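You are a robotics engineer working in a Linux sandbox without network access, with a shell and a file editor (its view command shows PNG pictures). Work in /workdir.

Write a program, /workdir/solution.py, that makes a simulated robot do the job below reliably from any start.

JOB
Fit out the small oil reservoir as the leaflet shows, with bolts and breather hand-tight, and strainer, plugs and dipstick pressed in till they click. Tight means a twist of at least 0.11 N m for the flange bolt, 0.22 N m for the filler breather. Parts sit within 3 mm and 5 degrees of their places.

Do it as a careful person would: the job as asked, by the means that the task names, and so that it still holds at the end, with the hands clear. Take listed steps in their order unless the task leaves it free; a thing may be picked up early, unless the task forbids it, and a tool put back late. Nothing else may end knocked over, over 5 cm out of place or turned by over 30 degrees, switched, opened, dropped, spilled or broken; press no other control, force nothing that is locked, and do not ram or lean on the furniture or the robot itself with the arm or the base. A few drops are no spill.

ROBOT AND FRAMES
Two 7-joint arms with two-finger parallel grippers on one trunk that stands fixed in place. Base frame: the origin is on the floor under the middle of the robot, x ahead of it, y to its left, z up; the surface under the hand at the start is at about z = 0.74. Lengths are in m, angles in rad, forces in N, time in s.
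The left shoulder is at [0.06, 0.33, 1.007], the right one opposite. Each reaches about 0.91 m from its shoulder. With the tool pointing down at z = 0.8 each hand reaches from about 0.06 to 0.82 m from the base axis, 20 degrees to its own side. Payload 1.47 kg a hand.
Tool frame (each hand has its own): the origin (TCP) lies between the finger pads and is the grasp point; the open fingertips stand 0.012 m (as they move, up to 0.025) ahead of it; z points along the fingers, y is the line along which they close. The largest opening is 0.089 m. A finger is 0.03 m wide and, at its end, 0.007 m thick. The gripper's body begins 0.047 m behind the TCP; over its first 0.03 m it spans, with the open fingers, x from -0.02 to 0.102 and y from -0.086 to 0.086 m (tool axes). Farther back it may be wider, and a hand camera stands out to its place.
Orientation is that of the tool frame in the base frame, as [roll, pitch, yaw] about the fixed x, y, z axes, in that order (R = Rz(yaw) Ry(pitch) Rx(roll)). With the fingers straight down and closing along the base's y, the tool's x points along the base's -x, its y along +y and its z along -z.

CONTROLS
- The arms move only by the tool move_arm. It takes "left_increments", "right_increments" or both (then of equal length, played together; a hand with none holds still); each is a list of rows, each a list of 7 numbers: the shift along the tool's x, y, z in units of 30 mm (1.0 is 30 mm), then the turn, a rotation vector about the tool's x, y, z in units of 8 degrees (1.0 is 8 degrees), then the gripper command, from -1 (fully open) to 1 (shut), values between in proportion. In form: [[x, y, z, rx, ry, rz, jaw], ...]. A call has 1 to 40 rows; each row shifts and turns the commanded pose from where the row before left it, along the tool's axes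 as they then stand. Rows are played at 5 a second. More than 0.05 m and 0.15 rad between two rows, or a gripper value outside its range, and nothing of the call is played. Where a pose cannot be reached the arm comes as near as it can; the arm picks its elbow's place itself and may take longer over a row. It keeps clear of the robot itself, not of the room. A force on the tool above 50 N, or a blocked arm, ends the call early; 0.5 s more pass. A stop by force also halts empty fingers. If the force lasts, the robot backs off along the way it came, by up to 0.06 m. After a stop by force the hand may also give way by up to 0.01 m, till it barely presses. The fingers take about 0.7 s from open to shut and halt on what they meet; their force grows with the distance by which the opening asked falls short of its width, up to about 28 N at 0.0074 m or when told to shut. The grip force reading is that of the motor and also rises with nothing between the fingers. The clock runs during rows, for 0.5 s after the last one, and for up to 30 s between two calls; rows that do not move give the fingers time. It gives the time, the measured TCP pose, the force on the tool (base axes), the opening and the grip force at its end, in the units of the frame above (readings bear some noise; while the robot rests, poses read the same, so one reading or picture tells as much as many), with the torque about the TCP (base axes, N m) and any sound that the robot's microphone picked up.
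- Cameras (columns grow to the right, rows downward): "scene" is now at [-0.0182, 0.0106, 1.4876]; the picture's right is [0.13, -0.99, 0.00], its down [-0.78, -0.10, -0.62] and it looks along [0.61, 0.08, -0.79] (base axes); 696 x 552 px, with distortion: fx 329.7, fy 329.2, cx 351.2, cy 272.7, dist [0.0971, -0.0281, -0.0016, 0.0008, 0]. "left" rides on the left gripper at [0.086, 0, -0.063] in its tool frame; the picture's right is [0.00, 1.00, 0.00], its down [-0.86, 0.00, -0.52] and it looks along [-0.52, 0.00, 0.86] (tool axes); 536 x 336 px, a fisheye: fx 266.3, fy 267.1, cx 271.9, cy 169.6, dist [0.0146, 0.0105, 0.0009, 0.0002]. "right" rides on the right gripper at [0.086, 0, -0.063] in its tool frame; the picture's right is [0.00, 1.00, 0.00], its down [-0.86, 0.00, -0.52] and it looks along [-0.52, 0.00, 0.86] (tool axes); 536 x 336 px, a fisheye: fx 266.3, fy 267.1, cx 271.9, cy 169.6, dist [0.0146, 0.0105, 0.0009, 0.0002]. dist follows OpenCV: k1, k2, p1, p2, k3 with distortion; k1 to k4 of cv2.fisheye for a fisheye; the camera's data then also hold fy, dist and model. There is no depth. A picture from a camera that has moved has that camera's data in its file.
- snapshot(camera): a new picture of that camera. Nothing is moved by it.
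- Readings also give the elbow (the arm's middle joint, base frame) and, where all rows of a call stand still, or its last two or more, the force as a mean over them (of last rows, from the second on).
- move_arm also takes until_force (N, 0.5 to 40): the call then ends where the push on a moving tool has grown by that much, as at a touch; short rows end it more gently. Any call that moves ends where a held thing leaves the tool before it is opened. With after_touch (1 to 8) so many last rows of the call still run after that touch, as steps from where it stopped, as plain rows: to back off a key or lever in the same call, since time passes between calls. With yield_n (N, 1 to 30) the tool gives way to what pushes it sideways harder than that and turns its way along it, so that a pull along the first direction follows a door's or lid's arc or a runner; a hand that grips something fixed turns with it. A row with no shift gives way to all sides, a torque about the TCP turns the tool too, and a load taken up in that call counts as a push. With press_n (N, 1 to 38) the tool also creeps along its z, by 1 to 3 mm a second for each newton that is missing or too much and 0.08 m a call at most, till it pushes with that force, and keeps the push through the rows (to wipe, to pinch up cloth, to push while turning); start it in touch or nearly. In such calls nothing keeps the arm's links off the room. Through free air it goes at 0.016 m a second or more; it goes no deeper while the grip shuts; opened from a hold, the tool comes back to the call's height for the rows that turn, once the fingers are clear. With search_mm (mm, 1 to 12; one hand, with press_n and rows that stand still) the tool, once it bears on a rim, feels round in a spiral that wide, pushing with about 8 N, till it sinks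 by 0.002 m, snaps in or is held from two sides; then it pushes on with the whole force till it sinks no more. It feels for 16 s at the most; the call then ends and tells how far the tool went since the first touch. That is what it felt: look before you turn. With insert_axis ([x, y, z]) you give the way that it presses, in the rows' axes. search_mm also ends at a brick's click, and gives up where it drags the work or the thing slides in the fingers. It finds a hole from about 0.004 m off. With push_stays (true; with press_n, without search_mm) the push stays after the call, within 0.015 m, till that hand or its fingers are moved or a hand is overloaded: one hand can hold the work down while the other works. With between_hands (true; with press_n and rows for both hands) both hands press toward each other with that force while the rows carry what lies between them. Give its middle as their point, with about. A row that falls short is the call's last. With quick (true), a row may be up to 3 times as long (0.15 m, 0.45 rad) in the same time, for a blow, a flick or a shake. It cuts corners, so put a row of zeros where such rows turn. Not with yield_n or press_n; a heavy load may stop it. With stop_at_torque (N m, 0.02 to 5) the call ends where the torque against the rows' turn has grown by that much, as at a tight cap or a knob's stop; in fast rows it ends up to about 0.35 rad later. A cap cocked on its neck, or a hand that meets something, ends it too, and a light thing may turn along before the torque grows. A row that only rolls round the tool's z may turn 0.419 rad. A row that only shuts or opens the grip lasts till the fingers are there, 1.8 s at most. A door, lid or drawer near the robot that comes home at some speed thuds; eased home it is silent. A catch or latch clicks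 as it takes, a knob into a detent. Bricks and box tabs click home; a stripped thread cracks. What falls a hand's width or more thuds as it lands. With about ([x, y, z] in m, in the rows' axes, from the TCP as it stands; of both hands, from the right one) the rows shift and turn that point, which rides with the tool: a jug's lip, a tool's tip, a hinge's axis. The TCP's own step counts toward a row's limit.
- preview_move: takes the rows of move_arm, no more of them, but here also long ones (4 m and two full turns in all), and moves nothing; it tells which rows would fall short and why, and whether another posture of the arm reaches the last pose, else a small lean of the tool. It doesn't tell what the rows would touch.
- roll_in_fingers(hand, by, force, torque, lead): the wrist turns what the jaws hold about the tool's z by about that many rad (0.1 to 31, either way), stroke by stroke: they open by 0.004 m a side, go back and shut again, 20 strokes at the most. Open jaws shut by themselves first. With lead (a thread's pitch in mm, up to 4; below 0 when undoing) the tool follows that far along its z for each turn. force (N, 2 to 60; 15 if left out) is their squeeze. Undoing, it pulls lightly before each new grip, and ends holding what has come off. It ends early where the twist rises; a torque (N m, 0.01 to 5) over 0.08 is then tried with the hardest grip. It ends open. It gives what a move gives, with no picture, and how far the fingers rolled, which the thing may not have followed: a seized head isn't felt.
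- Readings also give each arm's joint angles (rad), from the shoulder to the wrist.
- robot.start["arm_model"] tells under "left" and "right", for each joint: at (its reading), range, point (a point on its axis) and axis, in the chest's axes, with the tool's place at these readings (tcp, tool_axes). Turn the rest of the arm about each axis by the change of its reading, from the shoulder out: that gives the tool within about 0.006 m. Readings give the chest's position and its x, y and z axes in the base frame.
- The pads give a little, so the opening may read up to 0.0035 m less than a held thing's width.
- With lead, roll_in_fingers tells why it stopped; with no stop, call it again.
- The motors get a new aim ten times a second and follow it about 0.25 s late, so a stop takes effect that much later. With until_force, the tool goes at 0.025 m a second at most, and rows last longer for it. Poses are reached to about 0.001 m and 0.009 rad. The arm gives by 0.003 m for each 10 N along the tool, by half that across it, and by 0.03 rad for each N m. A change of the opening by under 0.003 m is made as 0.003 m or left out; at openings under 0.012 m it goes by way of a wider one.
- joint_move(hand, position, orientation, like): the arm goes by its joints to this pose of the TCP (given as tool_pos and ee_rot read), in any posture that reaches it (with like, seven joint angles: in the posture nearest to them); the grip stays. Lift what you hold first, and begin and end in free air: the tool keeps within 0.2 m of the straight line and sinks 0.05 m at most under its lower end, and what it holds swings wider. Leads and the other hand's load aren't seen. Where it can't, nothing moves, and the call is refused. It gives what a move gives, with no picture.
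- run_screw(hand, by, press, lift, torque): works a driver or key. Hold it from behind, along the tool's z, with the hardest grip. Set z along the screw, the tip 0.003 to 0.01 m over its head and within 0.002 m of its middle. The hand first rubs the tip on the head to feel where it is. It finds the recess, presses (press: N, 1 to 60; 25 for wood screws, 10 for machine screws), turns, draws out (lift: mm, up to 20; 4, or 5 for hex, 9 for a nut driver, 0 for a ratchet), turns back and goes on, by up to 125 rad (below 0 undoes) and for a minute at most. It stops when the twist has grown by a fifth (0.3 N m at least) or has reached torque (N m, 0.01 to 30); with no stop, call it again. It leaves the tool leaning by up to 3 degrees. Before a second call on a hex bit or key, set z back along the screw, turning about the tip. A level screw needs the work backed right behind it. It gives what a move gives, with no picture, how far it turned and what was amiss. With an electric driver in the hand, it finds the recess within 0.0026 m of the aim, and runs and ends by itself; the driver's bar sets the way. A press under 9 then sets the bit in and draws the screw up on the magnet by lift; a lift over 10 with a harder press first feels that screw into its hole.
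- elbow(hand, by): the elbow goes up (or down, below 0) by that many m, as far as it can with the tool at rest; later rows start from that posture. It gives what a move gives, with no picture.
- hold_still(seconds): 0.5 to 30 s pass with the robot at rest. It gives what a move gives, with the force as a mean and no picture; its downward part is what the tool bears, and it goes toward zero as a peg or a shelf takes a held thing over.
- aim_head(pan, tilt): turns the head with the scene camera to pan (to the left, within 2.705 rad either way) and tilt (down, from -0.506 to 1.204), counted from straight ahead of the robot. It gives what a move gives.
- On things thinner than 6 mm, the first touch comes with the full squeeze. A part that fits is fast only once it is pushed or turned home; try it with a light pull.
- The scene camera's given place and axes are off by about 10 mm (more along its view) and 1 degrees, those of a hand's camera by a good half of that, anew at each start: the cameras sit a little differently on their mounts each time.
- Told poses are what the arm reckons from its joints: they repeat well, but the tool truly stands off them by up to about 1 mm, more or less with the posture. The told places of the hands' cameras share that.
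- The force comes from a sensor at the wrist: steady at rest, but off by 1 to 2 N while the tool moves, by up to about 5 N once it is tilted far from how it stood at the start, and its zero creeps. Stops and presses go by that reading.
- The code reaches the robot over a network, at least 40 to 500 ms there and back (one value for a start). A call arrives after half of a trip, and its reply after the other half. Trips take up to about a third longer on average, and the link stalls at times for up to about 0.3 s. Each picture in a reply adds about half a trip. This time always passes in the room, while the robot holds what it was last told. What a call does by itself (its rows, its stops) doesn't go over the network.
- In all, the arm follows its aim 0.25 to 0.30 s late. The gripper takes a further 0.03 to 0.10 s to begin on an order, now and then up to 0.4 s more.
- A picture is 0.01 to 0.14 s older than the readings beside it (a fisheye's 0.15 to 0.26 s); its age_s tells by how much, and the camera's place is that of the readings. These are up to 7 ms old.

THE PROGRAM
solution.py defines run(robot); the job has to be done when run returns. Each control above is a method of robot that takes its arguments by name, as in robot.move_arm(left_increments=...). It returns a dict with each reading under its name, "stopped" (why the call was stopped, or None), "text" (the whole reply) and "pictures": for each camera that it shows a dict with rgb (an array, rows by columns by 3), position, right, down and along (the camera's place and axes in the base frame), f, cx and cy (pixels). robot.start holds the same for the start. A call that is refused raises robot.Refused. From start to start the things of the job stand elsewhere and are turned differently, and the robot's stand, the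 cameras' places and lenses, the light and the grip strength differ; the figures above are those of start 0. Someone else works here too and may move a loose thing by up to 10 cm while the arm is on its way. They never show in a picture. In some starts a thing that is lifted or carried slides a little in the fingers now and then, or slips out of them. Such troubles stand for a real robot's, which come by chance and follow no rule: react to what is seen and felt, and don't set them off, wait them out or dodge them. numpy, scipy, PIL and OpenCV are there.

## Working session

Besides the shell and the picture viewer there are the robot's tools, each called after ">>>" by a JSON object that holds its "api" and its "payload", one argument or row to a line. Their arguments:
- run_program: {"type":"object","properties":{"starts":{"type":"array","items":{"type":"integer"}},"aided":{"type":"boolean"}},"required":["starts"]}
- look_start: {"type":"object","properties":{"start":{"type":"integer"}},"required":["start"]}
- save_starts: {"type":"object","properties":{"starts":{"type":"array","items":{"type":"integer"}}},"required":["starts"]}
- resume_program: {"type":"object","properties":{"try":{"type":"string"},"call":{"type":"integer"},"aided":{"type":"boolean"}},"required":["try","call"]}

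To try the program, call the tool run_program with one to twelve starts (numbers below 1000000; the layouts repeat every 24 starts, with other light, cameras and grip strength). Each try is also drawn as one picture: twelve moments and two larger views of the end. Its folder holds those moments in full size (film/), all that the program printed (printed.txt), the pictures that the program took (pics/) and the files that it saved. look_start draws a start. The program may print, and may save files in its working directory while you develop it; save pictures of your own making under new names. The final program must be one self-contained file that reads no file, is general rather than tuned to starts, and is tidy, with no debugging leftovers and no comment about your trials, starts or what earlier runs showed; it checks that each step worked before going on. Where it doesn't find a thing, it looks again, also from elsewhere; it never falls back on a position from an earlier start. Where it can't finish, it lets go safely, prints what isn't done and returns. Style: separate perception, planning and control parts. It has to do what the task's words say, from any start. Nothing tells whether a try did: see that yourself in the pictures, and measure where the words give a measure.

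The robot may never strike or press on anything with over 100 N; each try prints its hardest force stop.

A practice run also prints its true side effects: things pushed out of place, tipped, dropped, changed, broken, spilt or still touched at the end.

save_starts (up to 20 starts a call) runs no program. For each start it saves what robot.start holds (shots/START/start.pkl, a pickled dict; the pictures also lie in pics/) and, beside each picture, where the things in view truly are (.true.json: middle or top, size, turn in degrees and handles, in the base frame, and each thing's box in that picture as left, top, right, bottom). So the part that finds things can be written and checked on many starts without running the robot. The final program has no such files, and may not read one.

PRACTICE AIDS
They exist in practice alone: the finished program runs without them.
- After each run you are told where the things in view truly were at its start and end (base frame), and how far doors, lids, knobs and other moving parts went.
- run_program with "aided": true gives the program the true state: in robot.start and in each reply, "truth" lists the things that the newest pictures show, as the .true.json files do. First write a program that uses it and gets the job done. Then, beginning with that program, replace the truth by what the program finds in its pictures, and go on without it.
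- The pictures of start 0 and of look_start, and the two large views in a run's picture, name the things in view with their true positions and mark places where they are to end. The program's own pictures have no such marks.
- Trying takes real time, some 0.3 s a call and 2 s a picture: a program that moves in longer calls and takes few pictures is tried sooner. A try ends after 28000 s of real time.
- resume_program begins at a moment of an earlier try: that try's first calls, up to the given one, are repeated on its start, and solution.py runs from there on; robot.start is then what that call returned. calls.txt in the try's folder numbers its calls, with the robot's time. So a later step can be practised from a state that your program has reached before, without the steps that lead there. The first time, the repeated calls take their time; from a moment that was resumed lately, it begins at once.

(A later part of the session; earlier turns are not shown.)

```bash
cd /workdir && cat src/e_planning.py src/b_shapes.py
```

```text
# ======================================================================================
# Planning
# ======================================================================================

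APPROACH = 0.09     # how far the hands are drawn back before and after a handover
DETOUR = 2.0        # the cost of standing a part on the bench and taking it again
CHANCE = np.random.default_rng(0)

# Where things may stand that have not been found yet, in the reservoir's axes.
UNSEEN_PARTS = Shape([block(-400, 600, -800, 800, -136, -5)], step=1)
UNSEEN_LEAFLET = Shape([block(190, 600, -800, 800, -136, 135)], step=1)


class Arm:
    """One arm's kinematics, with the elbow kept up."""
    FREE = [0, 1, 3, 4, 5, 6]
    MAX_SWING = 165 * DEG       # of the heading, from straight away from the shoulder
    MIN_ROOM = 0.24             # between the wrist and the other arm's shoulder

    def __init__(self, name, start):
        model = start["arm_model"][name]
        chest = Frame(np.array(start["chest position"]), np.array(start["chest axes"]).T)
        self.name, self.zero, self.limits = name, np.array(model["at"]), np.array(model["range"])
        self.points, self.axes = chest.out(np.array(model["point"])), unit(np.array(model["axis"]) @ chest.axes.T)
        self.tool = chest @ Frame(np.array(model["tcp"]), Rotation.from_matrix(np.array(model["tool_axes"]).T).as_matrix())
        self.shoulder, self.sense = self.points[0], np.sign(self.axes[0, 2])
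        self.side = np.sign(self.shoulder[1])
        self.wrist = self.tool.into(self.points[5])
        self.length = np.linalg.norm(self.points[[0, 5]] - self.points[3], axis=1).sum()    # from shoulder to wrist

    def outward(self, points):
        return bearing(points[..., :3] - self.shoulder)

    def swing(self, poses):
        return wrap(poses[..., 3] - self.outward(poses))

    def distance(self, point):
        return np.linalg.norm((point[..., :3] - self.shoulder)[..., :2], axis=-1)

    def overreach(self, poses):
        """By how much the arm is too short for each pose; below 0, how much it has to spare."""
        x, y, z = ((self.shoulder - poses[:, None, :3]) @ tool_axes(poses))[:, 0].T
        return np.hypot(np.hypot(x, y) - np.hypot(*self.wrist[:2]), z - self.wrist[2]) - self.length

    def forward(self, angles):
        """The TCP, the tool's axes, and each joint's point and axis, for rows of joint angles."""
        turns = turn(((angles - self.zero)[..., None] * self.axes).reshape(-1, 3)).reshape(-1, 7, 3, 3)
        axes, shift = np.tile(np.eye(3), (len(angles), 1, 1)), np.zeros((len(angles), 3))
        joint_points, joint_axes = [], []
        for i in range(7):
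            joint_points.append(axes @ self.points[i] + shift)
            joint_axes.append(axes @ self.axes[i])
            axes = axes @ turns[:, i]
            shift = joint_points[-1] - axes @ self.points[i]
        return axes @ self.tool.at + shift, axes @ self.tool.axes, np.stack(joint_points, 1), np.stack(joint_axes, 1)

    def solve(self, poses):
        """Joint angles for these poses, and the strain of each (infinite where out of reach)."""
        wanted = tool_axes(poses)
        angles = np.tile([0, 0.3, 0, 1.8, 0, 1.1, 0], (len(poses), 1))
        angles[:, 0], angles[:, 6] = self.sense * self.outward(poses), -self.sense * self.swing(poses)
        low, high = self.limits.T + [[0.08], [-0.08]]
        low[3], low[5] = 0.62, 0.2      # short of the stretched arm and the stretched wrist
        room = np.linalg.norm(backed(poses, -self.wrist[2])[:, :3] - self.shoulder * [1, -1, 1], axis=1)
        beyond = (room < self.MIN_ROOM) | (self.overreach(poses) > 0) | (np.abs(self.swing(poses)) > self.MAX_SWING)
        todo = np.flatnonzero(~beyond)
        for _ in range(18):
            if not len(todo):
                break
            at, axes, joint_points, joint_axes = self.forward(angles[todo])
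            error = np.c_[poses[todo, :3] - at, 0.15 * np.cross(axes, wanted[todo], axis=1).sum(2)]
            off = np.linalg.norm(error, axis=1) > 0.5 * MM
            slopes = np.concatenate([np.cross(joint_axes, at[:, None] - joint_points), 0.3 * joint_axes], 2)
            slopes, todo = slopes[off][:, self.FREE], todo[off]
            step = np.linalg.solve(slopes @ slopes.transpose(0, 2, 1) + 1e-4 * np.eye(6), slopes @ error[off, :, None])[..., 0]
            angles[todo[:, None], self.FREE] += step * 0.5 / np.maximum(np.abs(step).max(1, keepdims=True), 0.5)
            angles = np.clip(angles, low, high)
        strain = (2 * np.maximum(1.0 - angles[:, 3], 0) + np.maximum(angles[:, 3] - 2.7, 0) + 6 * np.maximum(0.4 - room, 0)
                  + 2 * np.maximum(0.45 - angles[:, 5], 0) + np.maximum(np.abs(angles[:, 6]) - 2.3, 0))
        strain[todo] = strain[beyond] = np.inf
        return angles, strain

    def forearm(self, angles):
        """Points on the underside of the wrist and forearm."""
        joints = self.forward(angles)[2]
        middles = joints[:, 5, None] + np.linspace(0, 1, 6)[:, None] * (joints[:, 3] - joints[:, 5])[:, None]
        ball = np.vstack([ring(60, -15, count=8), ring(35, -50, count=6), [[0, 0, -0.06]]])
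        return (middles[:, :, None] + ball).reshape(len(angles), -1, 3)


class Terrain:
    """How high things stand over each spot, padded by each of MARGINS (sideways, upward, over the bench)."""
    CELL, CORNER, CELLS = 2.5 * MM, np.array([-0.05, -0.95]), (520, 760)
    TIGHT, SNUG, EASY, WIDE = range(4)
    MARGINS = np.array([(0, 0.8, -1), (5, 2, 1.5), (10, 4, 3), (17.5, 20, 25)]) * MM

    def __init__(self, tank, obstacles):
        self.tank, self.bench = tank, tank.at[2] - BENCH_BELOW_FLANGE
        tops = np.zeros(self.CELLS, np.float32)
        pieces = [frame.out(solid.corners) for shape, frame in obstacles for solid in shape.solids]
        for corners in sorted(pieces, key=lambda corners: corners[:, 2].max()):
            cells = np.round((corners[:, :2] - self.CORNER) / self.CELL).astype(np.int32)
            cv2.fillConvexPoly(tops, cv2.convexHull(cells[:, ::-1].copy()), float(corners[:, 2].max()))
        self.layers = []
        for sideways, upward, over_bench in self.MARGINS:
            disc = cv2.getStructuringElement(cv2.MORPH_ELLIPSE, (2 * round(sideways / self.CELL) + 1,) * 2)
            self.layers.append(np.maximum(cv2.dilate(tops, disc) + upward, self.bench + over_bench))

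    def inset(self, points):
        """How far these points are inside the bench's edge."""
        local = self.tank.into(points)
        return np.minimum(local - BENCH_TOP.min(0), BENCH_TOP.max(0) - local)[:, :2].min(1)

    def height(self, points, layer):
        i, j = (np.clip((points[..., k] - self.CORNER[k]) / self.CELL + 0.5, 0, self.CELLS[k] - 1).astype(np.int32)
                for k in (0, 1))
        return self.layers[layer][i, j]

    def room(self, points, layer):
        """The least height of each set of points over the terrain; below 0 they run into it."""
        return (points[..., 2] - self.height(points, layer)).min(-1)

    def rise_needed(self, poses, cloud):
        """How far each pose has to be raised for this cloud (tool axes) to travel freely."""
        return np.maximum(-self.room(clouds_at(poses, cloud), self.WIDE), 0)


def clouds_at(poses, cloud):
    return (cloud.astype(np.float32) @ tool_axes(poses).astype(np.float32).transpose(0, 2, 1)
            + poses[:, None, :3].astype(np.float32))


def rate(arm, terrain, poses, cloud, rise=0.05, well=0):
    """The cost of coming down by `rise` to each pose; infinite if it is out of reach or runs into something."""
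    costs = np.full(len(poses), np.inf)
    points = clouds_at(raised(poses, well), cloud)
    fits = np.flatnonzero(terrain.room(points, Terrain.TIGHT) >= 0)
    if len(fits):
        angles, strain = arm.solve(np.vstack([poses[fits], raised(poses[fits], rise)]))
        costs[fits] = (strain.reshape(2, -1).max(0) + 0.03 * np.abs(arm.swing(poses[fits]))
                       + 1.2 * (terrain.room(points[fits], Terrain.SNUG) < 0)
                       + 0.3 * (terrain.room(points[fits], Terrain.EASY) < 0))
        costs[fits[terrain.room(arm.forearm(angles[:len(fits)]), Terrain.EASY) < 0]] = np.inf
    return costs


def plan_route(arm, terrain, start, goal, cloud):
    """The poses of a way up from `start`, across the terrain, and down to `goal`."""
    across = plan_crossing(arm, terrain, start, goal, cloud)
    up, down = (plan_climb(arm, terrain, pose, top[2], cloud) for pose, top in ((start, across[0]), (goal, across[-1])))
    if len(up) > 2 or len(down) > 2:
        across = plan_crossing(arm, terrain, up[-1], down[-1], cloud)
    return np.array([*up[:-1], across[0]]), across, np.array([across[-1], *down[-2::-1]])


def plan_climb(arm, terrain, pose, height, cloud):
    """Poses from this one up to this height: straight up if the arm reaches so far, else easing it step by step."""
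    poses = [pose, shifted(pose, UP * (height - pose[2]))]
    if height - pose[2] < 0.01 or arm.overreach(poses[1][None])[0] < -6 * MM:
        return poses
    aside, tip = [0, -6 * MM, 6 * MM], [0, -4 * DEG, 4 * DEG]
    steps, poses = grid(aside, aside, [0.01], [0], tip, tip), [pose]
    while poses[-1][2] < height:
        tries = poses[-1] + steps
        poses.append(tries[np.argmin(rate(arm, terrain, tries, cloud, 0) + 0.02 * np.count_nonzero(steps, 1))])
    return poses


def plan_crossing(arm, terrain, start, goal, cloud):
    """The poses of a way from over `start` to over `goal` that clears the terrain.

    The start's heading is counted on from the bearing of the arm, so that it tells the way round.
    """
    def with_swing(pose, swing):
        return np.r_[pose[:3], swing, pose[4:]]

    def drawn_in(pose, distance):
        nearer = pose.copy()
        nearer[:2] = (arm.shoulder + level(arm.outward(pose)) * min(distance, arm.distance(pose)))[:2]
        return nearer

    first, last = with_swing(start, start[3] - arm.outward(start)), with_swing(goal, arm.swing(goal))
    middle, plumb = (first + last) / 2, [1, 1, 1, 1, 0, 0]
    scatter = CHANCE.uniform(-1, 1, (24, 2, 6)) * [0.1, 0.1, 0, 40 * DEG, 40 * DEG, 0]
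    detours = np.linspace(first, last, 4)[1:3] + scatter
    best = None
    for stops in ([], [drawn_in(middle, 0.55)], [drawn_in(middle * plumb, 0.5)], [first * plumb, last * plumb],
                  [drawn_in(first, arm.distance(first) - 0.12), drawn_in(last, arm.distance(last) - 0.12)], *detours):
        corners = [first, *stops, last]
        poses = np.vstack([np.linspace(a, b, 2 + int(np.linalg.norm((b - a) * [1, 1, 1, 0.13, 0.3, 0.3]) / 0.012))[:-1]
                           for a, b in zip(corners, corners[1:])] + [last])
        poses[:, 3] += arm.outward(poses)
        poses[:, 2] = upper_hull(ndimage.maximum_filter1d(poses[:, 2] + terrain.rise_needed(poses, cloud), 3))
        misses = np.isinf(arm.solve(poses[1:-1:2])[1]).sum()
        if best is None or misses < best[0]:
            best = misses, poses
        if not misses:
            break
    return best[1]


def upper_hull(values):
    """The lowest arch that lies over all these values."""
    knots = [0]
    while knots[-1] < len(values) - 1:
        rest = np.arange(knots[-1] + 1, len(values))
        knots.append(rest[np.argmax((values[rest] - values[knots[-1]]) / (rest - knots[-1]))])
    return np.interp(np.arange(len(values)), knots, values[knots])


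def plan_view(arm, terrain, now, target, distance, slant, earlier=(), sightlines=None):
    """A pose from which the hand's camera shows the target, from another side than `earlier` eyes."""
    swing, lean, scale, aside = grid(span(-160, 160, 20) * DEG, span(-15, 45, 15) * DEG,
                                     [1, 1.3, 1.7], np.array([0, -14, 14]) * DEG).T
    dip = CAMERA_DIP + aside
    local = CAMERA_AT + distance * scale[:, None] * np.c_[-np.sin(dip), 0 * dip, np.cos(dip)]
    poses = poses_holding(local, target, arm.outward(target) + swing, lean)
    eyes = poses[:, :3] + tool_axes(poses) @ CAMERA_AT
    towards = unit(eyes - target)
    cost = (1.5 * np.abs(np.arccos(towards[:, 2]) - slant) + 1.5 * (scale - 1) + np.abs(aside) + 0.4 * np.abs(lean)
            + 0.1 * np.abs(arm.swing(poses) - arm.swing(now)) + 0.5 * np.linalg.norm(poses[:, :3] - now[:3], axis=1))
    for eye in earlier:
        cost += 3 * np.maximum(45 * DEG - np.arccos(np.clip(towards @ unit(eye - target), -1, 1)), 0)
    for toll, ways in ((4, towards), (0.8, towards * [-1, -1, 1])):     # what hides it, and what steel would mirror
        rays = target + span(0.02, 0.2, 0.01)[:, None] * ways[:, None]
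        cost += toll * ((sightlines or terrain).room(rays, Terrain.SNUG) < 0)
    angles, strain = arm.solve(poses)
    for i in np.argsort(cost + strain):
        if np.isinf(strain[i]):
            break
        if (not terrain.rise_needed(poses[[i]], hand_cloud(89))[0]
                and terrain.room(arm.forearm(angles[[i]]), Terrain.WIDE)[0] > 0):
            return poses[i]
    return None



# ======================================================================================
# The known shapes (their measures in mm)
# ======================================================================================

BOLT_HOLES = [(50.8, 46.8), (-50.8, -46.8), (50.8, -46.8), (-50.8, 46.8)]    # crosswise
DOWELS = [(55, 0), (-55, 0)]
BLUE_PORT, RED_PORT, DIPSTICK_PORT = (43.8, -103.8), (-43.8, -103.8), (0, 103.7)
BENCH_BELOW_FLANGE = 136 * MM

# The reservoir's origin is the middle of its flange's face. It is bolted to the bench.
BENCH_TOP = block(-250, 440, -600, 600, -137, -136).top
FLANGE = block(-66, 66, -62, 62, -5, 0)
PORTS = [drum(14.2, -5, 7.3, *BLUE_PORT), drum(11.8, -5, 7.3, *RED_PORT), drum(10.5, -5, 10.4, *DIPSTICK_PORT)]
FEET = [solid for x in (-77.5, 77.5) for y in (-148, 148)
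        for solid in (block(x - 13, x + 13, y - 13, y + 13, -136, -132), drum(9, -132, -124, x, y))]
TANK = Shape(
    [FLANGE, *PORTS, *FEET, *(drum(3, 0, 13.4, *at) for at in DOWELS), block(-88, 88, -135, 135, -136, -5),
     block(-99, -88, -12, 12, -136, -105), block(-26, 26, 135, 148, -100, -35)],
    drawn=[],
    marks=[FLANGE.top, ring(42, 0), *(ring(5.1, 0, *at) for at in BOLT_HOLES), *(port.top for port in PORTS),
           ring(9.7, 7.3, *BLUE_PORT), ring(7.2, 7.3, *RED_PORT), ring(7.9, 10.4, *DIPSTICK_PORT),
           ring(20.3, -4.9, *BLUE_PORT), ring(17.9, -4.9, *RED_PORT)], step=3 * MM)


@dataclass(frozen=True, eq=False)
class Grip:
    """A stretch of a thing, along its axis, that the pads may close on."""
    middle: np.ndarray
    length: float
    width: float
    spins: tuple = ()       # the thing's turns, from the hand's heading, at which it fits the pads; none if round
    give: float = 4 * MM    # by how much the jaws may shut beyond its width

    @property
    def widest(self):
        """Its width across the corners, if it is a hexagon."""
        return self.width * (1.155 if len(self.spins) == 6 else 1)


def stretch(z0, z1, width, spins=(), x=0):
    return Grip(np.array([x, 0, (z0 + z1) / 2]) * MM, (z1 - z0) * MM, width * MM, tuple(spins))


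@dataclass(frozen=True, eq=False)
class Kind:
    """A sort of loose thing. Its origin is half way up its axis."""
    name: str
    shape: Shape
    tint: tuple                         # how its colour differs from the bench's, see View.tints
    painted: slice = field(default_factory=lambda: slice(None))     # the solids that have this colour
    period: float = 0                   # the turn about its axis after which it looks the same; 0 if round
    tilts: tuple = (0,)                 # of its axis, in the ways that it can rest
    lift: float = 0                     # how high it stands on its own support
    grips: tuple = ()                   # by which it is fitted
    low_grips: tuple = ()               # by which it is handed over when it does not stand upright

    @cached_property
    def half_height(self):
        return -self.shape.corners[:, 2].min()

    @cached_property
    def paint(self):
        return np.vstack([solid.corners for solid in self.shape.solids[self.painted]])

    @cached_property
    def anchor(self):
        """The middle of its painted part."""
        return (self.paint.min(0) + self.paint.max(0)) / 2

    @cached_property
    def radius(self):
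        """Of its painted part, round its axis."""
        return np.linalg.norm((self.paint - self.anchor)[:, :2], axis=1).max()

    @cached_property
    def swatches(self):
        """Points at which its colour is sure to show."""
        points = Shape(self.shape.solids[self.painted], step=self.shape.step).samples[0]
        return points + unit(self.anchor - points) * (2.5 * MM + 0.05 * self.radius)


def plate_holes(z):
    return [*(ring(5.5, z, *at) for at in BOLT_HOLES), *(ring(3.6, z, *at) for at in DOWELS)]


def plug(name, tint, shank, collar, knob):
    return Kind(name, Shape([drum(shank, -12, -2.3), drum(collar, -2.3, 0), drum(knob, 0, 12)]), tint,
                tilts=(0, 62 * DEG, 97.6 * DEG, np.pi),
                grips=(stretch(0, 12, 2 * knob),), low_grips=(stretch(-12, -2.3, 2 * shank),))


def leaflet_slice(z0, z1):
    """A layer of the leaflet, which leans back on its prop."""
    return Solid(*(block(-210, 210, -96.5 + 0.504 * (z + 132.5), 96.5, z, z + 1).bottom for z in (z0, z1)))


STEEL = (-0.34, 0.09)
FLATS = np.arange(6) * 60 * DEG
STRAINER = Kind(
    "strainer", Shape([drum(21, -40, -22), drum(20.3, -22, 18), drum(21, 18, 23.5), hexagon(22, 23.5, 40)],
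                      [ring(10, -40)], step=3 * MM),
    STEEL, period=60 * DEG, tilts=(0, 90 * DEG, np.pi),
    grips=(stretch(23.5, 40, 22, FLATS),), low_grips=(stretch(-19, 13, 42, FLATS),))
GASKET = Kind(
    "gasket", Shape([block(-66, 66, -62, 62, -1.5, 1.5)], [ring(42, 1.5), *plate_holes(1.5)], step=4 * MM),
    (0.26, 0.03), period=np.pi, lift=14 * MM,
    grips=tuple(stretch(-4, 3, 26.8, (-90 * DEG, 90 * DEG), x) for x in (-52.6, 52.6)))
COVER = Kind(
    "cover", Shape([block(-66, 66, -62, 62, -13, -10), drum(16.5, -10, 13)],
                   [ring(12, 13), ring(27, -9), *plate_holes(-10)], step=4 * MM),
    STEEL, slice(1), np.pi, grips=(stretch(-6, 13, 33),))
BOLT = Kind(
    "bolt", Shape([drum(3.3, -11.75, -8, top_radius=5), drum(5, -8, -0.25), drum(10.5, -0.25, 1.75),
                   hexagon(17, 1.75, 11.75)]),
    STEEL, slice(2, 4), 60 * DEG, (0, 61 * DEG, 101 * DEG, np.pi),
    grips=(stretch(1.75, 11.75, 17, FLATS),), low_grips=(stretch(-9, -0.25, 10, FLATS),))
SCREEN = Kind(
    "screen", Shape([drum(10.3, -18, 10), drum(15.2, 10, 17)], [ring(10, 17)]),
    (0.6, -0.41), tilts=(0, 79 * DEG, np.pi), grips=(stretch(10, 17, 30.4),), low_grips=(stretch(-18, 6, 20.6),))
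BREATHER = Kind(
    "breather", Shape([drum(24, -23, -2.3), hexagon(45.6, -2.3, 13), drum(21, 13, 19), drum(21, 19, 23, top_radius=18)],
                      [ring(14, 23), ring(18.5, -23)], step=3 * MM),
    STEEL, slice(1, 4), 60 * DEG, (0, 93 * DEG, np.pi),
    grips=(stretch(-2.3, 13, 45.6, FLATS),), low_grips=(stretch(-23, -6, 48, FLATS),))
BLUE_PLUG = plug("blue plug", (-1.35, 0.26), 9.2, 13.8, 12.2)
RED_PLUG = plug("red plug", (0.95, 1.1), 6.5, 11.3, 9.7)
DIPSTICK = Kind(
    "dipstick", Shape([drum(1.7, -56, 22), drum(7, 22, 32), drum(11, 32, 35), drum(8.5, 35, 41),
                       drum(12, 41, 54.5), drum(12, 54.5, 56, top_radius=10.7)]),
    (0.93, -0.9), slice(2, 6), tilts=(0, 84.5 * DEG), lift=12 * MM,
    grips=(stretch(44, 55, 24),), low_grips=(stretch(22, 32, 15),))
STAND = Kind("dipstick stand", Shape([drum(29, -50, -40), drum(10.5, -40, 50)], step=3 * MM), STEEL, slice(1))
HOLDER = Kind("holder", Shape([block(-90, 90, -46, 46, -11, 11)],
                              [*(ring(6, 11, x, -22) for x in (-66, -22, 22, 66)), ring(8.3, 11, -44, 24),
                               ring(10.8, 11, 22, 24)], step=5 * MM), (0.085, -0.012), period=2 * np.pi)
REST = Kind("gasket rest", Shape([block(-72, 72, 26, 40, -7, 7), block(-72, 72, -40, -26, -7, 7),
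                                  block(-9, 9, -26, 26, -7, -2)]), HOLDER.tint)
LEAFLET = Kind("leaflet", Shape([block(-210, 210, -95, -50, -132.5, -132), *map(leaflet_slice, *np.add.outer(
    [0, 26.5], np.arange(-132.5, 132, 26.5)))], drawn=[], step=10 * MM, marks=[np.array(
        [[-210, -96.5, -132.5], [210, -96.5, -132.5], [210, 37, 132.5], [-210, 37, 132.5]]) * MM]),
    STEEL, slice(1), 2 * np.pi)


@dataclass(frozen=True, eq=False)
class Seat:
    """Where a part goes, in the reservoir's axes. Heights are those of the part over its home."""
    kind: Kind
    home: np.ndarray
    bears: float            # at this height it first bears, once it has found its way in
    clear: float            # at this height it is clear of everything beneath it
    max_lean: float         # of the hand that brings it
    well: float = 0         # how far the fingers may dip below the flange's face
    keyed: bool = False     # it goes on square with the flange
    on_cover: bool = False
    clicks: bool = False
    tight: float = 0        # the twist (N m) that it has to be screwed to
    lead: float = 0         # of its thread, for each turn

    def height(self, turned):
        """How high the part stands once it has been screwed in by this angle."""
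        return self.bears - self.lead * turned / (2 * np.pi)


def seat(kind, x, y, z, bears, clear, max_lean, well=0, **fastening):
    return Seat(kind, np.array([x, y, z]) * MM, bears * MM, clear * MM, max_lean * DEG, well * MM, **fastening)


LEAFLET_STEPS = [
    [seat(STRAINER, 0, 0, -44, 4, 98, 12, well=24, clicks=True)],
    [seat(GASKET, 0, 0, 1.5, 4, 14, 6, well=8, keyed=True)],
    [seat(COVER, 0, 0, 16, 0, 11, 25, keyed=True)],
    [seat(BOLT, *hole, 6, 4.5, 12, 30, on_cover=True, tight=0.11, lead=1.5 * MM) for hole in BOLT_HOLES],
    [seat(SCREEN, 0, 0, 19, 0, 28, 35, on_cover=True)],
    [seat(BREATHER, 0, 0, 40, 4, 20, 30, on_cover=True, tight=0.22, lead=2 * MM)],
    [seat(BLUE_PLUG, *BLUE_PORT, 10, 9, 9.5, 20, clicks=True), seat(RED_PLUG, *RED_PORT, 10, 9, 9.5, 20, clicks=True)],
    [seat(DIPSTICK, *DIPSTICK_PORT, -22, 1, 89, 45, clicks=True)]]

# The gripper, in its tool frame.
OPENING = 88.7 * MM
CAMERA_AT = np.array([0.086, 0.0, -0.063])
CAMERA_DIP = 31.2 * DEG


def fingertip(gap):
    """How far the fingertips stand ahead of the TCP at this opening."""
    return np.sqrt(0.055 ** 2 - (gap / 2 - 0.0089) ** 2) - 0.02984


@lru_cache(maxsize=None)
def fingers(gap_mm):
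    """The fingers and their linkage, as the hand's camera sees them."""
    inner, tip, outer = gap_mm / 2, fingertip(gap_mm * MM) / MM, 51 + 0.4 * gap_mm
    pieces = [(15, inner, inner + 7.5, tip - 10, tip), (15, inner, inner + 13, tip - 32, tip - 10),
              (17, inner, inner + 26, -47, tip - 32), (9, inner, outer, -75, tip - 52)]
    return Shape([block(-x, x, *sorted((side * y0, side * y1)), z0, z1)
                  for x, y0, y1, z0, z1 in pieces for side in (-1, 1)], step=0.1)


def skin(solids, step):
    """Points all over the faces of these blocks."""
    points = []
    for solid in solids:
        low, high = solid.corners.min(0), solid.corners.max(0)
        cloud = grid(*(span(a, b, step) for a, b in zip(low, high)))
        points.append(cloud[(np.isclose(cloud, low) | np.isclose(cloud, high)).any(1)])
    return np.vstack(points)


def palm(z, half_x, half_y, squareness):
    """A cross-section of the gripper's body: a rectangle with rounded corners."""
    rays = level(np.arange(24) * 15 * DEG) * [half_x, half_y, 0]
    return (rays / np.linalg.norm(rays[:, :2] / [half_x, half_y], squareness, axis=1)[:, None] + [0, 0, z]) * MM


# The palm and wrist, the box on the palm's back, and the camera on its bracket.
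HAND_BODY = np.vstack([
    palm(-47, 13, 26, 5), *(palm(z, *size, 5) for z, *size in np.linspace([-47, 26, 52], [-152, 37, 47], 9)),
    *(palm(z, 50, 50, 2) for z in span(-300, -165, 20)),
    skin([block(-56, -30, -17, 17, -117, -78), block(64, 105, -14, 14, -100, -55), block(35, 64, -6, 6, -130, -88)], 14 * MM)])


@lru_cache(maxsize=None)
def hand_cloud(gap_mm):
    pieces = fingers(gap_mm).solids
    return np.vstack([skin(pieces[:4], 7.5 * MM), skin(pieces[4:], 14 * MM), HAND_BODY])
```

```bash
cd /workdir && cat src/f_grasping.py
```

```text
def terrain_of(scene, *leaving_out, wary=False):
    """The known things as terrain. A wary one also allows for anything that has not been found."""
    obstacles = scene.solids(*leaving_out)
    if wary:
        obstacles.append((UNSEEN_PARTS, scene.tank))
    if not scene.all(LEAFLET)[0].known:
        obstacles.append((UNSEEN_LEAFLET, scene.tank))
    return Terrain(scene.tank, obstacles)


@dataclass
class Grasp:
    """How a hand holds a part."""
    kind: Kind
    grip: Grip
    held: Frame             # the part in tool axes
    taken: tuple = (0, 0)   # the lean and roll of the hand as it took the part

    @property
    def lean(self):
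        """The lean of the hand at which the part stands upright."""
        return np.arctan2(self.held.axis[0], -self.held.axis[2])

    @property
    def spin(self):
        """The upright part's turn from the hand's heading."""
        return bearing(tool_axes([0, 0, 0, 0, self.lean, 0]) @ self.held.axes[:, 0])

    @property
    def load(self):
        corners = self.kind.shape.corners[::3] if self.kind.radius < 0.05 else skin(self.kind.shape.solids, 0.01)
        return self.held.out(corners)

    def cloud(self, slack):
        """The hand, both shut on the part and opened by `slack`."""
        return np.vstack([hand_cloud(round((self.grip.width + slack) / MM)),
                          skin(fingers(round(self.grip.width / MM)).solids[:2], 7.5 * MM)])

    def poses(self, point, headings):
        """The tool poses that hold the part upright at this point."""
        return poses_holding(self.held.at, point, np.atleast_1d(headings), self.lean)


@lru_cache(maxsize=None)
def placements(kind, grip, degrees):
    """Rows of x, z (tool axes) and cost: where on the pads the grip's middle may lie, for this lean of the part."""
    tip, axis = fingertip(grip.width), np.array([np.sin(degrees * DEG), -np.cos(degrees * DEG)])
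    spots = grid(span(-0.018, 0.018, 1 * MM), tip - span(-0.003, 0.021, 0.5 * MM))

    def inside_pad(along, across):
        points = spots[:, None] + along[:, None] * axis + across[:, None] * [-axis[1], axis[0]]
        return np.minimum(15 * MM - np.abs(points[..., 0]), tip - points[..., 1])

    along = span(-grip.length / 2, grip.length / 2, 0.25 * MM)
    contact = (inside_pad(along, 0 * along) > 1 * MM).mean(1) * grip.length
    usable = contact > min(0.45 * grip.length, 7 * MM) + (0.008 if grip.length > 0.03 else 0)
    for solid in kind.shape.solids if not grip.middle[0] else ():
        low, high = solid.bottom[0, 2] - grip.middle[2], solid.top[0, 2] - grip.middle[2]
        proud = np.linalg.norm(solid.corners[:, :2], axis=1).max() ** 2 - (grip.width / 2) ** 2
        if proud > 1e-6 and not low < 0 < high:
            along, across = grid(span(low, high, 2 * MM), span(-1, 1, 0.25) * np.sqrt(proud)).T
            usable &= inside_pad(along, across).max(1) < -1.5 * MM
    ends = (np.array([-1, 1]) * kind.half_height - grip.middle[2]) * axis[1]
    usable &= spots[:, 1] + ends.min() - kind.radius * abs(axis[0]) * bool(kind.low_grips) > -0.040
    patch = grid(span(-grip.length / 2, grip.length / 2, 0.5 * MM), span(-1, 1, 0.25) * min(grip.width / 4, 7 * MM))
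    costs = 1.5 * (inside_pad(*patch.T) < 1 * MM).mean(1) + 25 * np.abs(spots[:, 0]) + 5 * (tip - spots[:, 1])
    rows, chosen = np.c_[spots, costs][usable], []
    columns = np.round(rows[:, 0] / (3 * MM))
    for column in np.unique(columns):
        same = rows[columns == column]
        same = same[np.argsort(same[:, 2])]
        depths = np.unique(same[same[:, 1] >= same[0, 1], 1])       # from the best one to the shallowest
        chosen += [same[same[:, 1] == z][0] for z in np.unique(depths[np.linspace(0, len(depths) - 1, 4).astype(int)])]
    return np.reshape(chosen, (-1, 3))


def cheapest_first(costs, rest_of, batch=150):
    """Yield (cost, index) by rising cost; `rest_of` gives for some indices the part of it that is slow to work out."""
    order, waiting = np.argsort(costs), []
    for first in range(0, len(order), batch):
        some = order[first:first + batch]
        waiting = sorted([*waiting, *zip(costs[some] + rest_of(some), some)])
        bound = costs[order[first + batch]] if first + batch < len(order) else np.inf
        while waiting and waiting[0][0] < bound:
            yield waiting.pop(0)


@dataclass
class Move:
    """A pose of one arm at which it takes or leaves a part."""
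    arm: Arm
    pose: np.ndarray
    grasp: Grasp
    cost: float
    slack: float = 10 * MM      # by how much the jaws stand wider than the part


HEADINGS = np.arange(24) * 15 * DEG
LEANS = [0, 5, -5, 10, -10, 15, -15, 20, -20, 25, -25, 30, -30, 37, 45, 52, 60]     # degrees


def attitudes(frame, grip):
    """The headings from which a resting thing can be gripped, each with the thing's tilt toward it
    and the angle by which the pads miss its flats."""
    if np.sin(frame.tilt) > 0.1:
        return [(bearing(frame.axis), frame.tilt, 0), (bearing(frame.axis) + np.pi, -frame.tilt, 0)]
    if not grip.spins:
        return [(heading, frame.tilt, 0) for heading in HEADINGS]
    misses = np.array([0, -12, 12, -24, 24]) * DEG if grip.widest > grip.width else [0]
    return [(frame.yaw - spin + miss, frame.tilt, abs(miss)) for spin in grip.spins for miss in misses]


def bad_luck(thing, heading):
    """The cost of trying a heading again that has failed."""
    return sum(abs(wrap(heading - failed)) < 20 * DEG for failed in thing.failed)


def picks(arm, terrain, thing, grips, max_lean=np.inf):
    """Yield the ways of taking the thing where it rests, the cheapest first.

    `max_lean` bounds the lean that the hand will need to hold it upright.
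    """
    frame, options = thing.frame, []
    for index, grip in enumerate(grips):
        for heading, tilt, miss in attitudes(frame, grip):
            toll, extra = (0.5 + miss, grip.widest - grip.width) if miss else (0, 0)
            toll += bad_luck(thing, heading)
            options += [(x, 0, z, heading, lean * DEG, toll + cost + abs(lean) * DEG + 0.4 * (slack < 0.02), slack + extra, index)
                        for lean in LEANS if abs(lean * DEG + tilt) <= max_lean
                        for x, z, cost in placements(thing.kind, grip, round(lean + tilt / DEG)) for slack in (0.02, 0.009)]
    if not options:
        return
    options = np.array(options)
    middles = frame.out(np.array([grip.middle for grip in grips]))
    poses = poses_holding(options[:, :3], middles[options[:, 7].astype(int)], options[:, 3], options[:, 4])
    rise = 0.1 if thing.kind is DIPSTICK else 0.05

    def rest_of(some):
        costs = np.zeros(len(some))
        for slack in np.unique(options[some, 6]):
            same = options[some, 6] == slack
            costs[same] = rate(arm, terrain, poses[some[same]], Grasp(thing.kind, grips[0], frame).cloud(slack), rise)
        return costs

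    for cost, i in cheapest_first(options[:, 5], rest_of):
        grasp = Grasp(thing.kind, grips[int(options[i, 7])], tool_frame(poses[i]).inverse() @ frame, poses[i, 4:])
        yield Move(arm, poses[i], grasp, cost, options[i, 6])


def free_grasps(kind, max_lean):
    """Every way of holding a part by its fitting grip, with its cost, the cheapest first."""
    grip, grasps = kind.grips[0], []
    for lean in (lean for lean in LEANS if abs(lean) * DEG <= max_lean):
        axes = tool_axes([0, 0, 0, 0, lean * DEG, 0]).T
        grasps += [(cost + abs(lean) * DEG, Grasp(kind, grip, Frame(np.array([x, 0, z]) - axes @ grip.middle, axes)))
                   for x, z, cost in placements(kind, grip, lean)]
    return sorted(grasps, key=lambda pair: pair[0])


def rate_seat(arm, terrain, tank, seat, grasp, headings):
    """The poses that hold the part home on its seat with these headings, and their costs."""
    poses = grasp.poses(tank.out(seat.home), headings)
    return poses, rate(arm, terrain, poses, grasp.cloud(0.011), seat.clear + 0.012, seat.well)


def plan_put(arm, terrain, tank, seat, grasp, swing=0):
    """The best way, if there is one, of putting the held part on its seat, coming with this swing of the hand."""
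    if abs(grasp.lean) > seat.max_lean + 3 * DEG:
        return None
    headings = tank.yaw - grasp.spin + np.array([0, np.pi]) if seat.keyed else HEADINGS
    poses, costs = rate_seat(arm, terrain, tank, seat, grasp, headings)
    best = np.argmin(costs + 0.08 * np.abs(arm.swing(poses) - swing))
    return Move(arm, poses[best], grasp, costs[best] + abs(grasp.lean)) if np.isfinite(costs[best]) else None


def best_put(arm, terrain, tank, seat):
    """The best way of putting a part on its seat, with the grasp left free."""
    best = None
    for cost, grasp in free_grasps(seat.kind, seat.max_lean):
        if best and cost > best.cost - 0.3:
            break
        put = plan_put(arm, terrain, tank, replace(seat, keyed=False), grasp)
        if put and (best is None or cost + put.cost < best.cost):
            best = replace(put, cost=cost + put.cost)
    return best


def free_spots(scene, terrain, kind, arm, near):
    """Seats on the bare bench, each with its cost: well inside the edge, handy for this arm and near this point."""
    cells = np.argwhere(np.ones(Terrain.CELLS)[::8, ::8]) * 8
    points = np.c_[Terrain.CORNER + cells * Terrain.CELL, np.full(len(cells), scene.z + kind.half_height)]
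    room = ndimage.distance_transform_edt(terrain.layers[Terrain.TIGHT] < scene.z + 3 * MM)[tuple(cells.T)] * Terrain.CELL
    inset, spots = terrain.inset(points), []
    costs = (np.abs(arm.distance(points) - 0.45) + np.linalg.norm(points - near, axis=1)
             + 6 * np.maximum(kind.radius + 0.07 - room, 0) + 5 * np.maximum(0.2 - inset, 0))
    costs[(room < kind.radius + 0.025) | (inset < kind.radius + 0.05)] = np.inf
    while len(spots) < 6 and np.isfinite(costs.min()):
        best = points[costs.argmin()]
        spots.append((costs.min(), Seat(kind, scene.tank.into(best), 0, 0.01, 62 * DEG)))
        costs[np.linalg.norm(points - best, axis=1) < 0.05] = np.inf
    return spots


def plan_set_down(arm, scene, terrain, grasp, near):
    """A pose at which the held part meets a free spot of the bench: upright, or else as it was taken.

    The heading is left to chance, so that a part does not end up in the same awkward way twice.
    """
    attitude = (grasp.lean, 0) if grasp.grip in grasp.kind.grips else grasp.taken
    cloud, best = np.vstack([grasp.cloud(0.011), grasp.load]), (np.inf, None)
    for toll, spot in free_spots(scene, terrain, grasp.kind, arm, near):
        poses = poses_holding(grasp.held.at, scene.tank.out(spot.home), HEADINGS, *attitude)
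        poses[:, 2] += scene.z - clouds_at(poses, cloud)[..., 2].min(1)
        costs = toll + rate(arm, terrain, poses, cloud, well=4 * MM) + CHANCE.uniform(0, 0.4, len(poses))
        if costs.min() < best[0]:
            best = costs.min(), poses[costs.argmin()]
    return best[1]


@dataclass
class Handover:
    """The poses at which one hand passes a part to the other."""
    giving: np.ndarray
    taking: np.ndarray
    grasp: Grasp        # of the taking hand
    cost: float


def taking_pose(part, grasp, heading):
    """The tool pose with this heading that has this grasp on the part."""
    tilt = np.arctan2(part.axis @ level(heading), part.axis[2])
    return poses_holding(grasp.held.at, part.at, [heading], [wrap(grasp.lean - tilt)])[0]


def plan_handover(pick, put, terrain):
    """Where the hand that picks a part can offer it for the other one to get the grasp with which it is put."""
    giver, given, taker, taken, best = pick.arm, pick.grasp, put.arm, put.grasp, None
    offer = grid(span(0.34, 0.58, 0.06), span(-0.3, 0.3, 0.1), terrain.bench + np.array([0.08, 0.12, 0.17, 0.22, 0.28]),
                 np.array([-110, -90, -70, 70, 90, 110]) * DEG, span(-90, 90, 15) * DEG)
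    tolls = (5 * (offer[:, 2] - terrain.bench) + 8 * np.maximum(0.18 - terrain.inset(offer[:, :3]), 0)
             + np.linalg.norm(offer[:, :2] - pick.pose[:2], axis=1) + 1.2 * np.abs(offer[:, 1])
             + 1.0 * (terrain.height(offer[:, :3], Terrain.WIDE) > terrain.bench + 0.08))
    for about in (0, np.pi):
        nominal = taking_pose(tool_frame(np.zeros(6)) @ given.held, taken, about)
        mine, theirs = clouds_at(np.zeros((1, 6)), given.cloud(0.02))[0], clouds_at(nominal[None], taken.cloud(0.02))[0]
        if min(KDTree(mine[a]).query(theirs[b])[0].min() - gap for a, b, gap in (
                (slice(None), slice(None), 2.5 * MM), (slice(None), taken.cloud(0.02)[:, 2] < -0.03, 0.015),
                (given.cloud(0.02)[:, 2] < -0.03, slice(None), 0.015))) < 0:
            continue
        giving = poses_holding(given.held.at, offer[:, :3], offer[:, 3], offer[:, 4])
        leans = wrap(nominal[4] + np.cos(about) * offer[:, 4])
        taking = poses_holding(taken.held.at, offer[:, :3], offer[:, 3] + about, leans)
        apart = (backed(giving, 0.2) - backed(taking, 0.2))[:, 1] * giver.side
        costs = tolls + 0.3 * (offer[:, 4] ** 2 + leans ** 2)
        usable = np.flatnonzero((apart > 0.2) & (np.abs(leans) < 100 * DEG))

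        def rest_of(some):
            total = 0
            for arm, poses, grasp in ((giver, giving[usable[some]], given), (taker, taking[usable[some]], taken)):
                for at in (poses, backed(poses, APPROACH)):
                    blocked = terrain.rise_needed(at, np.vstack([grasp.cloud(0.02), grasp.load])) > 0
                    total = total + np.where(blocked, np.inf, rate(arm, terrain, at, np.zeros((1, 3)), 0.03) / 2)
            return total

        for cost, i in islice(cheapest_first(costs[usable], rest_of, 60), 1):
            if best is None or cost < best.cost:
                best = Handover(giving[usable[i]], taking[usable[i]], taken, cost)
    return best


@dataclass
class Plan:
    """One trip of a part: to its seat, or to a spot on the bench from where it can get there."""
    pick: Move
    handover: Handover = None
    put: Move = None
    seat: Seat = None

    @property
    def cost(self):
        """A handover counts for more with a large part, which would roll far if it fell from up there."""
        handing = self.handover.cost + (self.pick.grasp.kind.radius / 0.01) ** 2 if self.handover else 0
        return self.pick.cost + handing + self.put.cost


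def plan_carry(arms, terrain, tank, thing, seat, grips):
    """The cheapest way of taking a part to the seat in one hand, by one of these grips."""
    best, puts = None, {}
    for arm in arms:
        for pick in picks(arm, terrain, thing, grips, seat.max_lean):
            if best and pick.cost > best.cost - 0.3:
                break
            grasp = pick.grasp
            key = (arm, *np.round([*grasp.held.at / MM, grasp.lean / DEG, seat.keyed * grasp.spin / DEG]))
            if key not in puts:
                puts[key] = plan_put(arm, terrain, tank, seat, grasp, arm.swing(pick.pose))
                if puts[key] and (best is None or pick.cost + puts[key].cost < best.cost):
                    best = Plan(pick, None, puts[key], seat)
    return best


def plan_turn_over(giver, terrain, thing, put, seat):
    """The cheapest way of handing a part that is not upright to the arm of `put`."""
    for pick in islice(picks(giver, terrain, thing, thing.kind.low_grips), 40):
        handover = plan_handover(pick, put, terrain)
        if handover:
            return Plan(pick, handover, put, seat)
    return None


def rate_grabs(arm, terrain, thing, gap, tries):
    """Rate rows of heading, lean, roll, and the x and depth of the part on pads that stand this far apart.

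    Returns the tool poses, the widths that the jaws will shut on, how much is amiss with each, and their costs.
    """
    kind, tip, (headings, leans, rolls, x, depth) = thing.kind, fingertip(gap), tries.T
    poses = poses_holding(np.c_[x, 0 * x, tip - depth], thing.frame.out(kind.anchor), headings, leans, rolls)
    axes = tool_axes(poses)
    points = np.float32(thing.frame.out(kind.shape.surface) - poses[:, None, :3]) @ np.float32(axes)

    def inside_pad(points):
        return np.minimum(15 * MM - np.abs(points[..., 0]), tip - points[..., 2])

    standouts = np.where(inside_pad(points) > -1 * MM, np.multiply.outer([-1, 1], points[..., 1]), -1)
    met = np.float32(standouts > standouts.max(2, keepdims=True) - 0.5 * MM)
    touches = (met[:, :, None] @ points)[:, :, 0] / met.sum(2, keepdims=True)
    poses = shifted(poses, axes[..., 1] * touches[..., 1].mean(0)[:, None])
    widths, hold = touches[1, :, 1] - touches[0, :, 1], inside_pad(touches).min(0)
    skew = np.arccos(unit(touches[1] - touches[0])[:, 1].clip(-1, 1))
    hand, beyond = clouds_at(poses, hand_cloud(round(gap / MM))), arm.overreach(poses)
    hits, near = ((hand[..., 2] < terrain.height(hand, layer)).sum(1) for layer in (Terrain.TIGHT, Terrain.SNUG))
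    amiss = np.maximum([hits / 4, (2.5 * MM - hold) / MM, (widths + 5 * MM - gap) / MM, (8 * MM - widths) / MM,
                        (skew - 25 * DEG) / (5 * DEG), (beyond + 8 * MM) / (4 * MM), (-0.04 - points[..., 2].min(1)) / 0.005,
                        (np.abs(arm.swing(poses)) - arm.MAX_SWING) / (5 * DEG)], 0).sum(0)
    costs = (np.abs(leans) + 2 * np.abs(rolls) + 25 * np.abs(x) + 3 * skew + 150 * np.maximum(8 * MM - hold, 0)
             + 0.03 * near + 20 * np.maximum(beyond + 0.03, 0) + bad_luck(thing, headings))
    return poses, widths, amiss, costs


def plan_shift(arms, terrain, thing):
    """A plain grab, from any side, of a part that rests awkwardly: to move it to where there is room.

    Grabs are drawn at random, then ever closer round the best ones so far.
    """
    kind, frame, gap, moves = thing.kind, thing.frame, 2 * thing.kind.radius + 8 * MM, []
    low, high = np.array([[-180, -40, -55, -14, -6], [180, 70, 55, 14, 18]]) * [DEG, DEG, DEG, MM, MM]
    for arm in arms if gap < OPENING else ():
        tries = CHANCE.uniform(low, high, (3000, 5))
        for spread in 0.1 * 0.8 ** np.arange(12):
            poses, widths, amiss, costs = rate_grabs(arm, terrain, thing, gap, tries)
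            best = np.argsort(2 * amiss + (amiss > 0) + costs)[:100]
            scatter = CHANCE.normal(0, spread * (high - low), (1000, 5))
            tries = np.vstack([tries[best], np.clip(tries[best].repeat(10, 0) + scatter, low, high)])
        for i in best[amiss[best] == 0]:
            held = tool_frame(poses[i]).inverse() @ frame
            grip = Grip(frame.into(poses[i, :3]), 0, widths[i], give=widths[i] - 3 * MM)
            way_in = np.array([raised(poses[i], height) for height in (0, 0.015, 0.03, 0.05)])
            if np.isfinite(rate(arm, terrain, way_in, hand_cloud(round(gap / MM)), 0)).all():
                moves.append(Move(arm, poses[i], Grasp(kind, grip, held, poses[i, 4:]), costs[i], gap - widths[i]))
                break
    return Plan(min(moves, key=lambda move: move.cost)) if moves else None


def pairings(arms, scene, seats):
    """Loose parts, each with one of these seats and the arm that is handiest for both; the best first."""
    things = [thing for thing in scene.things if thing.known and not thing.seat and thing.kind in [s.kind for s in seats]]

    def effort(arm, thing, seat):
        reaches = np.array([arm.distance(thing.frame.at), arm.distance(scene.tank.out(seat.home))])
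        return (reaches / 0.7) ** 6 @ [1, thing.frame.tilt < 6 * DEG] + 1000 * (thing.kind is not seat.kind)

    efforts = np.array([effort(arm, thing, seat) for thing in things for seat in seats for arm in arms])
    efforts = efforts.reshape(len(things), len(seats), len(arms))
    pairs = [(things[i].setbacks, efforts[i, j].min(), i, j) for i, j in zip(*linear_sum_assignment(efforts.min(2)))]
    return [(things[i], seats[j], arms[efforts[i, j].argmin()]) for *_, i, j in sorted(pairs) if things[i].kind is seats[j].kind]


def plan_trip(arms, scene, thing, seat):
    """The next trip that brings the part nearer to its seat, if there is one."""
    terrain, kind, upright = terrain_of(scene, thing), thing.kind, thing.frame.tilt < 6 * DEG

    def puts_on(target):
        return sorted(filter(None, (best_put(arm, terrain, scene.tank, target) for arm in arms)), key=lambda put: put.cost)

    def trips_to(target, ends, grips):
        plans = [plan_carry(arms, terrain, scene.tank, thing, target, grips)]
        plans += [plan_turn_over(giver, terrain, thing, put, target)
                  for put in ends for giver in arms if giver is not put.arm and not upright]
        return [plan for plan in plans if plan]

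    puts = puts_on(seat)
    if not puts:
        return None
    rated = [(plan.cost, plan) for plan in trips_to(seat, puts, kind.grips)]
    for toll, spot in free_spots(scene, terrain, kind, puts[0].arm, thing.frame.at):
        to_beat = min((cost for cost, _ in rated), default=np.inf) - DETOUR
        if to_beat < puts[0].cost + 1.5:
            break
        stops = puts_on(replace(spot, max_lean=seat.max_lean))
        toll += min((stop.cost + put.cost for stop in stops for put in puts if put.arm is stop.arm), default=np.inf)
        if toll < to_beat:
            grips = kind.grips if upright else kind.grips + kind.low_grips
            rated += [(DETOUR + toll + plan.cost, plan) for plan in trips_to(spot, stops, grips)]
    best = min(rated, key=lambda pair: pair[0], default=(0, None))[1]
    if best is None or len(thing.failed) > 2:
        return plan_shift(arms, terrain, thing) or best
    return best


@dataclass
class Strokes:
    """How an arm screws a part in: with this grasp, from the highest heading down to the lowest, again and again."""
    arm: Arm
    grasp: Grasp
    highest: float
    lowest: float
    cost: float


def plan_strokes(arm, terrain, tank, seat):
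    """The grasp and the range of headings with which this arm best screws the part in, if it can."""
    headings, best = arm.outward(tank.out(seat.home)) + span(-150, 150, 15) * DEG, None
    for cost, grasp in free_grasps(seat.kind, seat.max_lean):
        if best and cost > best.cost - 0.3:
            break
        costs = rate_seat(arm, terrain, tank, replace(seat, clear=0.02), grasp, headings)[1]
        for first, last in ((a, b) for a in range(len(costs)) for b in range(a + 6, len(costs))):
            total = cost + abs(grasp.lean) + costs[first:last + 1].max() + 6 / (last - first)
            if np.isfinite(total) and (best is None or total < best.cost):
                best = Strokes(arm, grasp, headings[last], headings[first], total)
    return best


def plan_tap(arm, terrain, points):
    """The best way of bringing the shut fingertips down on one of these points, if there is one."""
    index, headings, leans = grid(np.arange(len(points)), HEADINGS, np.array([0, 12, 24]) * DEG).T
    local = np.c_[-15 * MM * (leans > 0), 0 * leans, np.full(len(leans), fingertip(0))]
    poses = poses_holding(local, points[index.astype(int)], headings, leans)
    costs = rate(arm, terrain, poses, hand_cloud(0), well=8 * MM) + 3 * leans
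    return Move(arm, poses[costs.argmin()], None, costs.min()) if np.isfinite(costs.min()) else None
```

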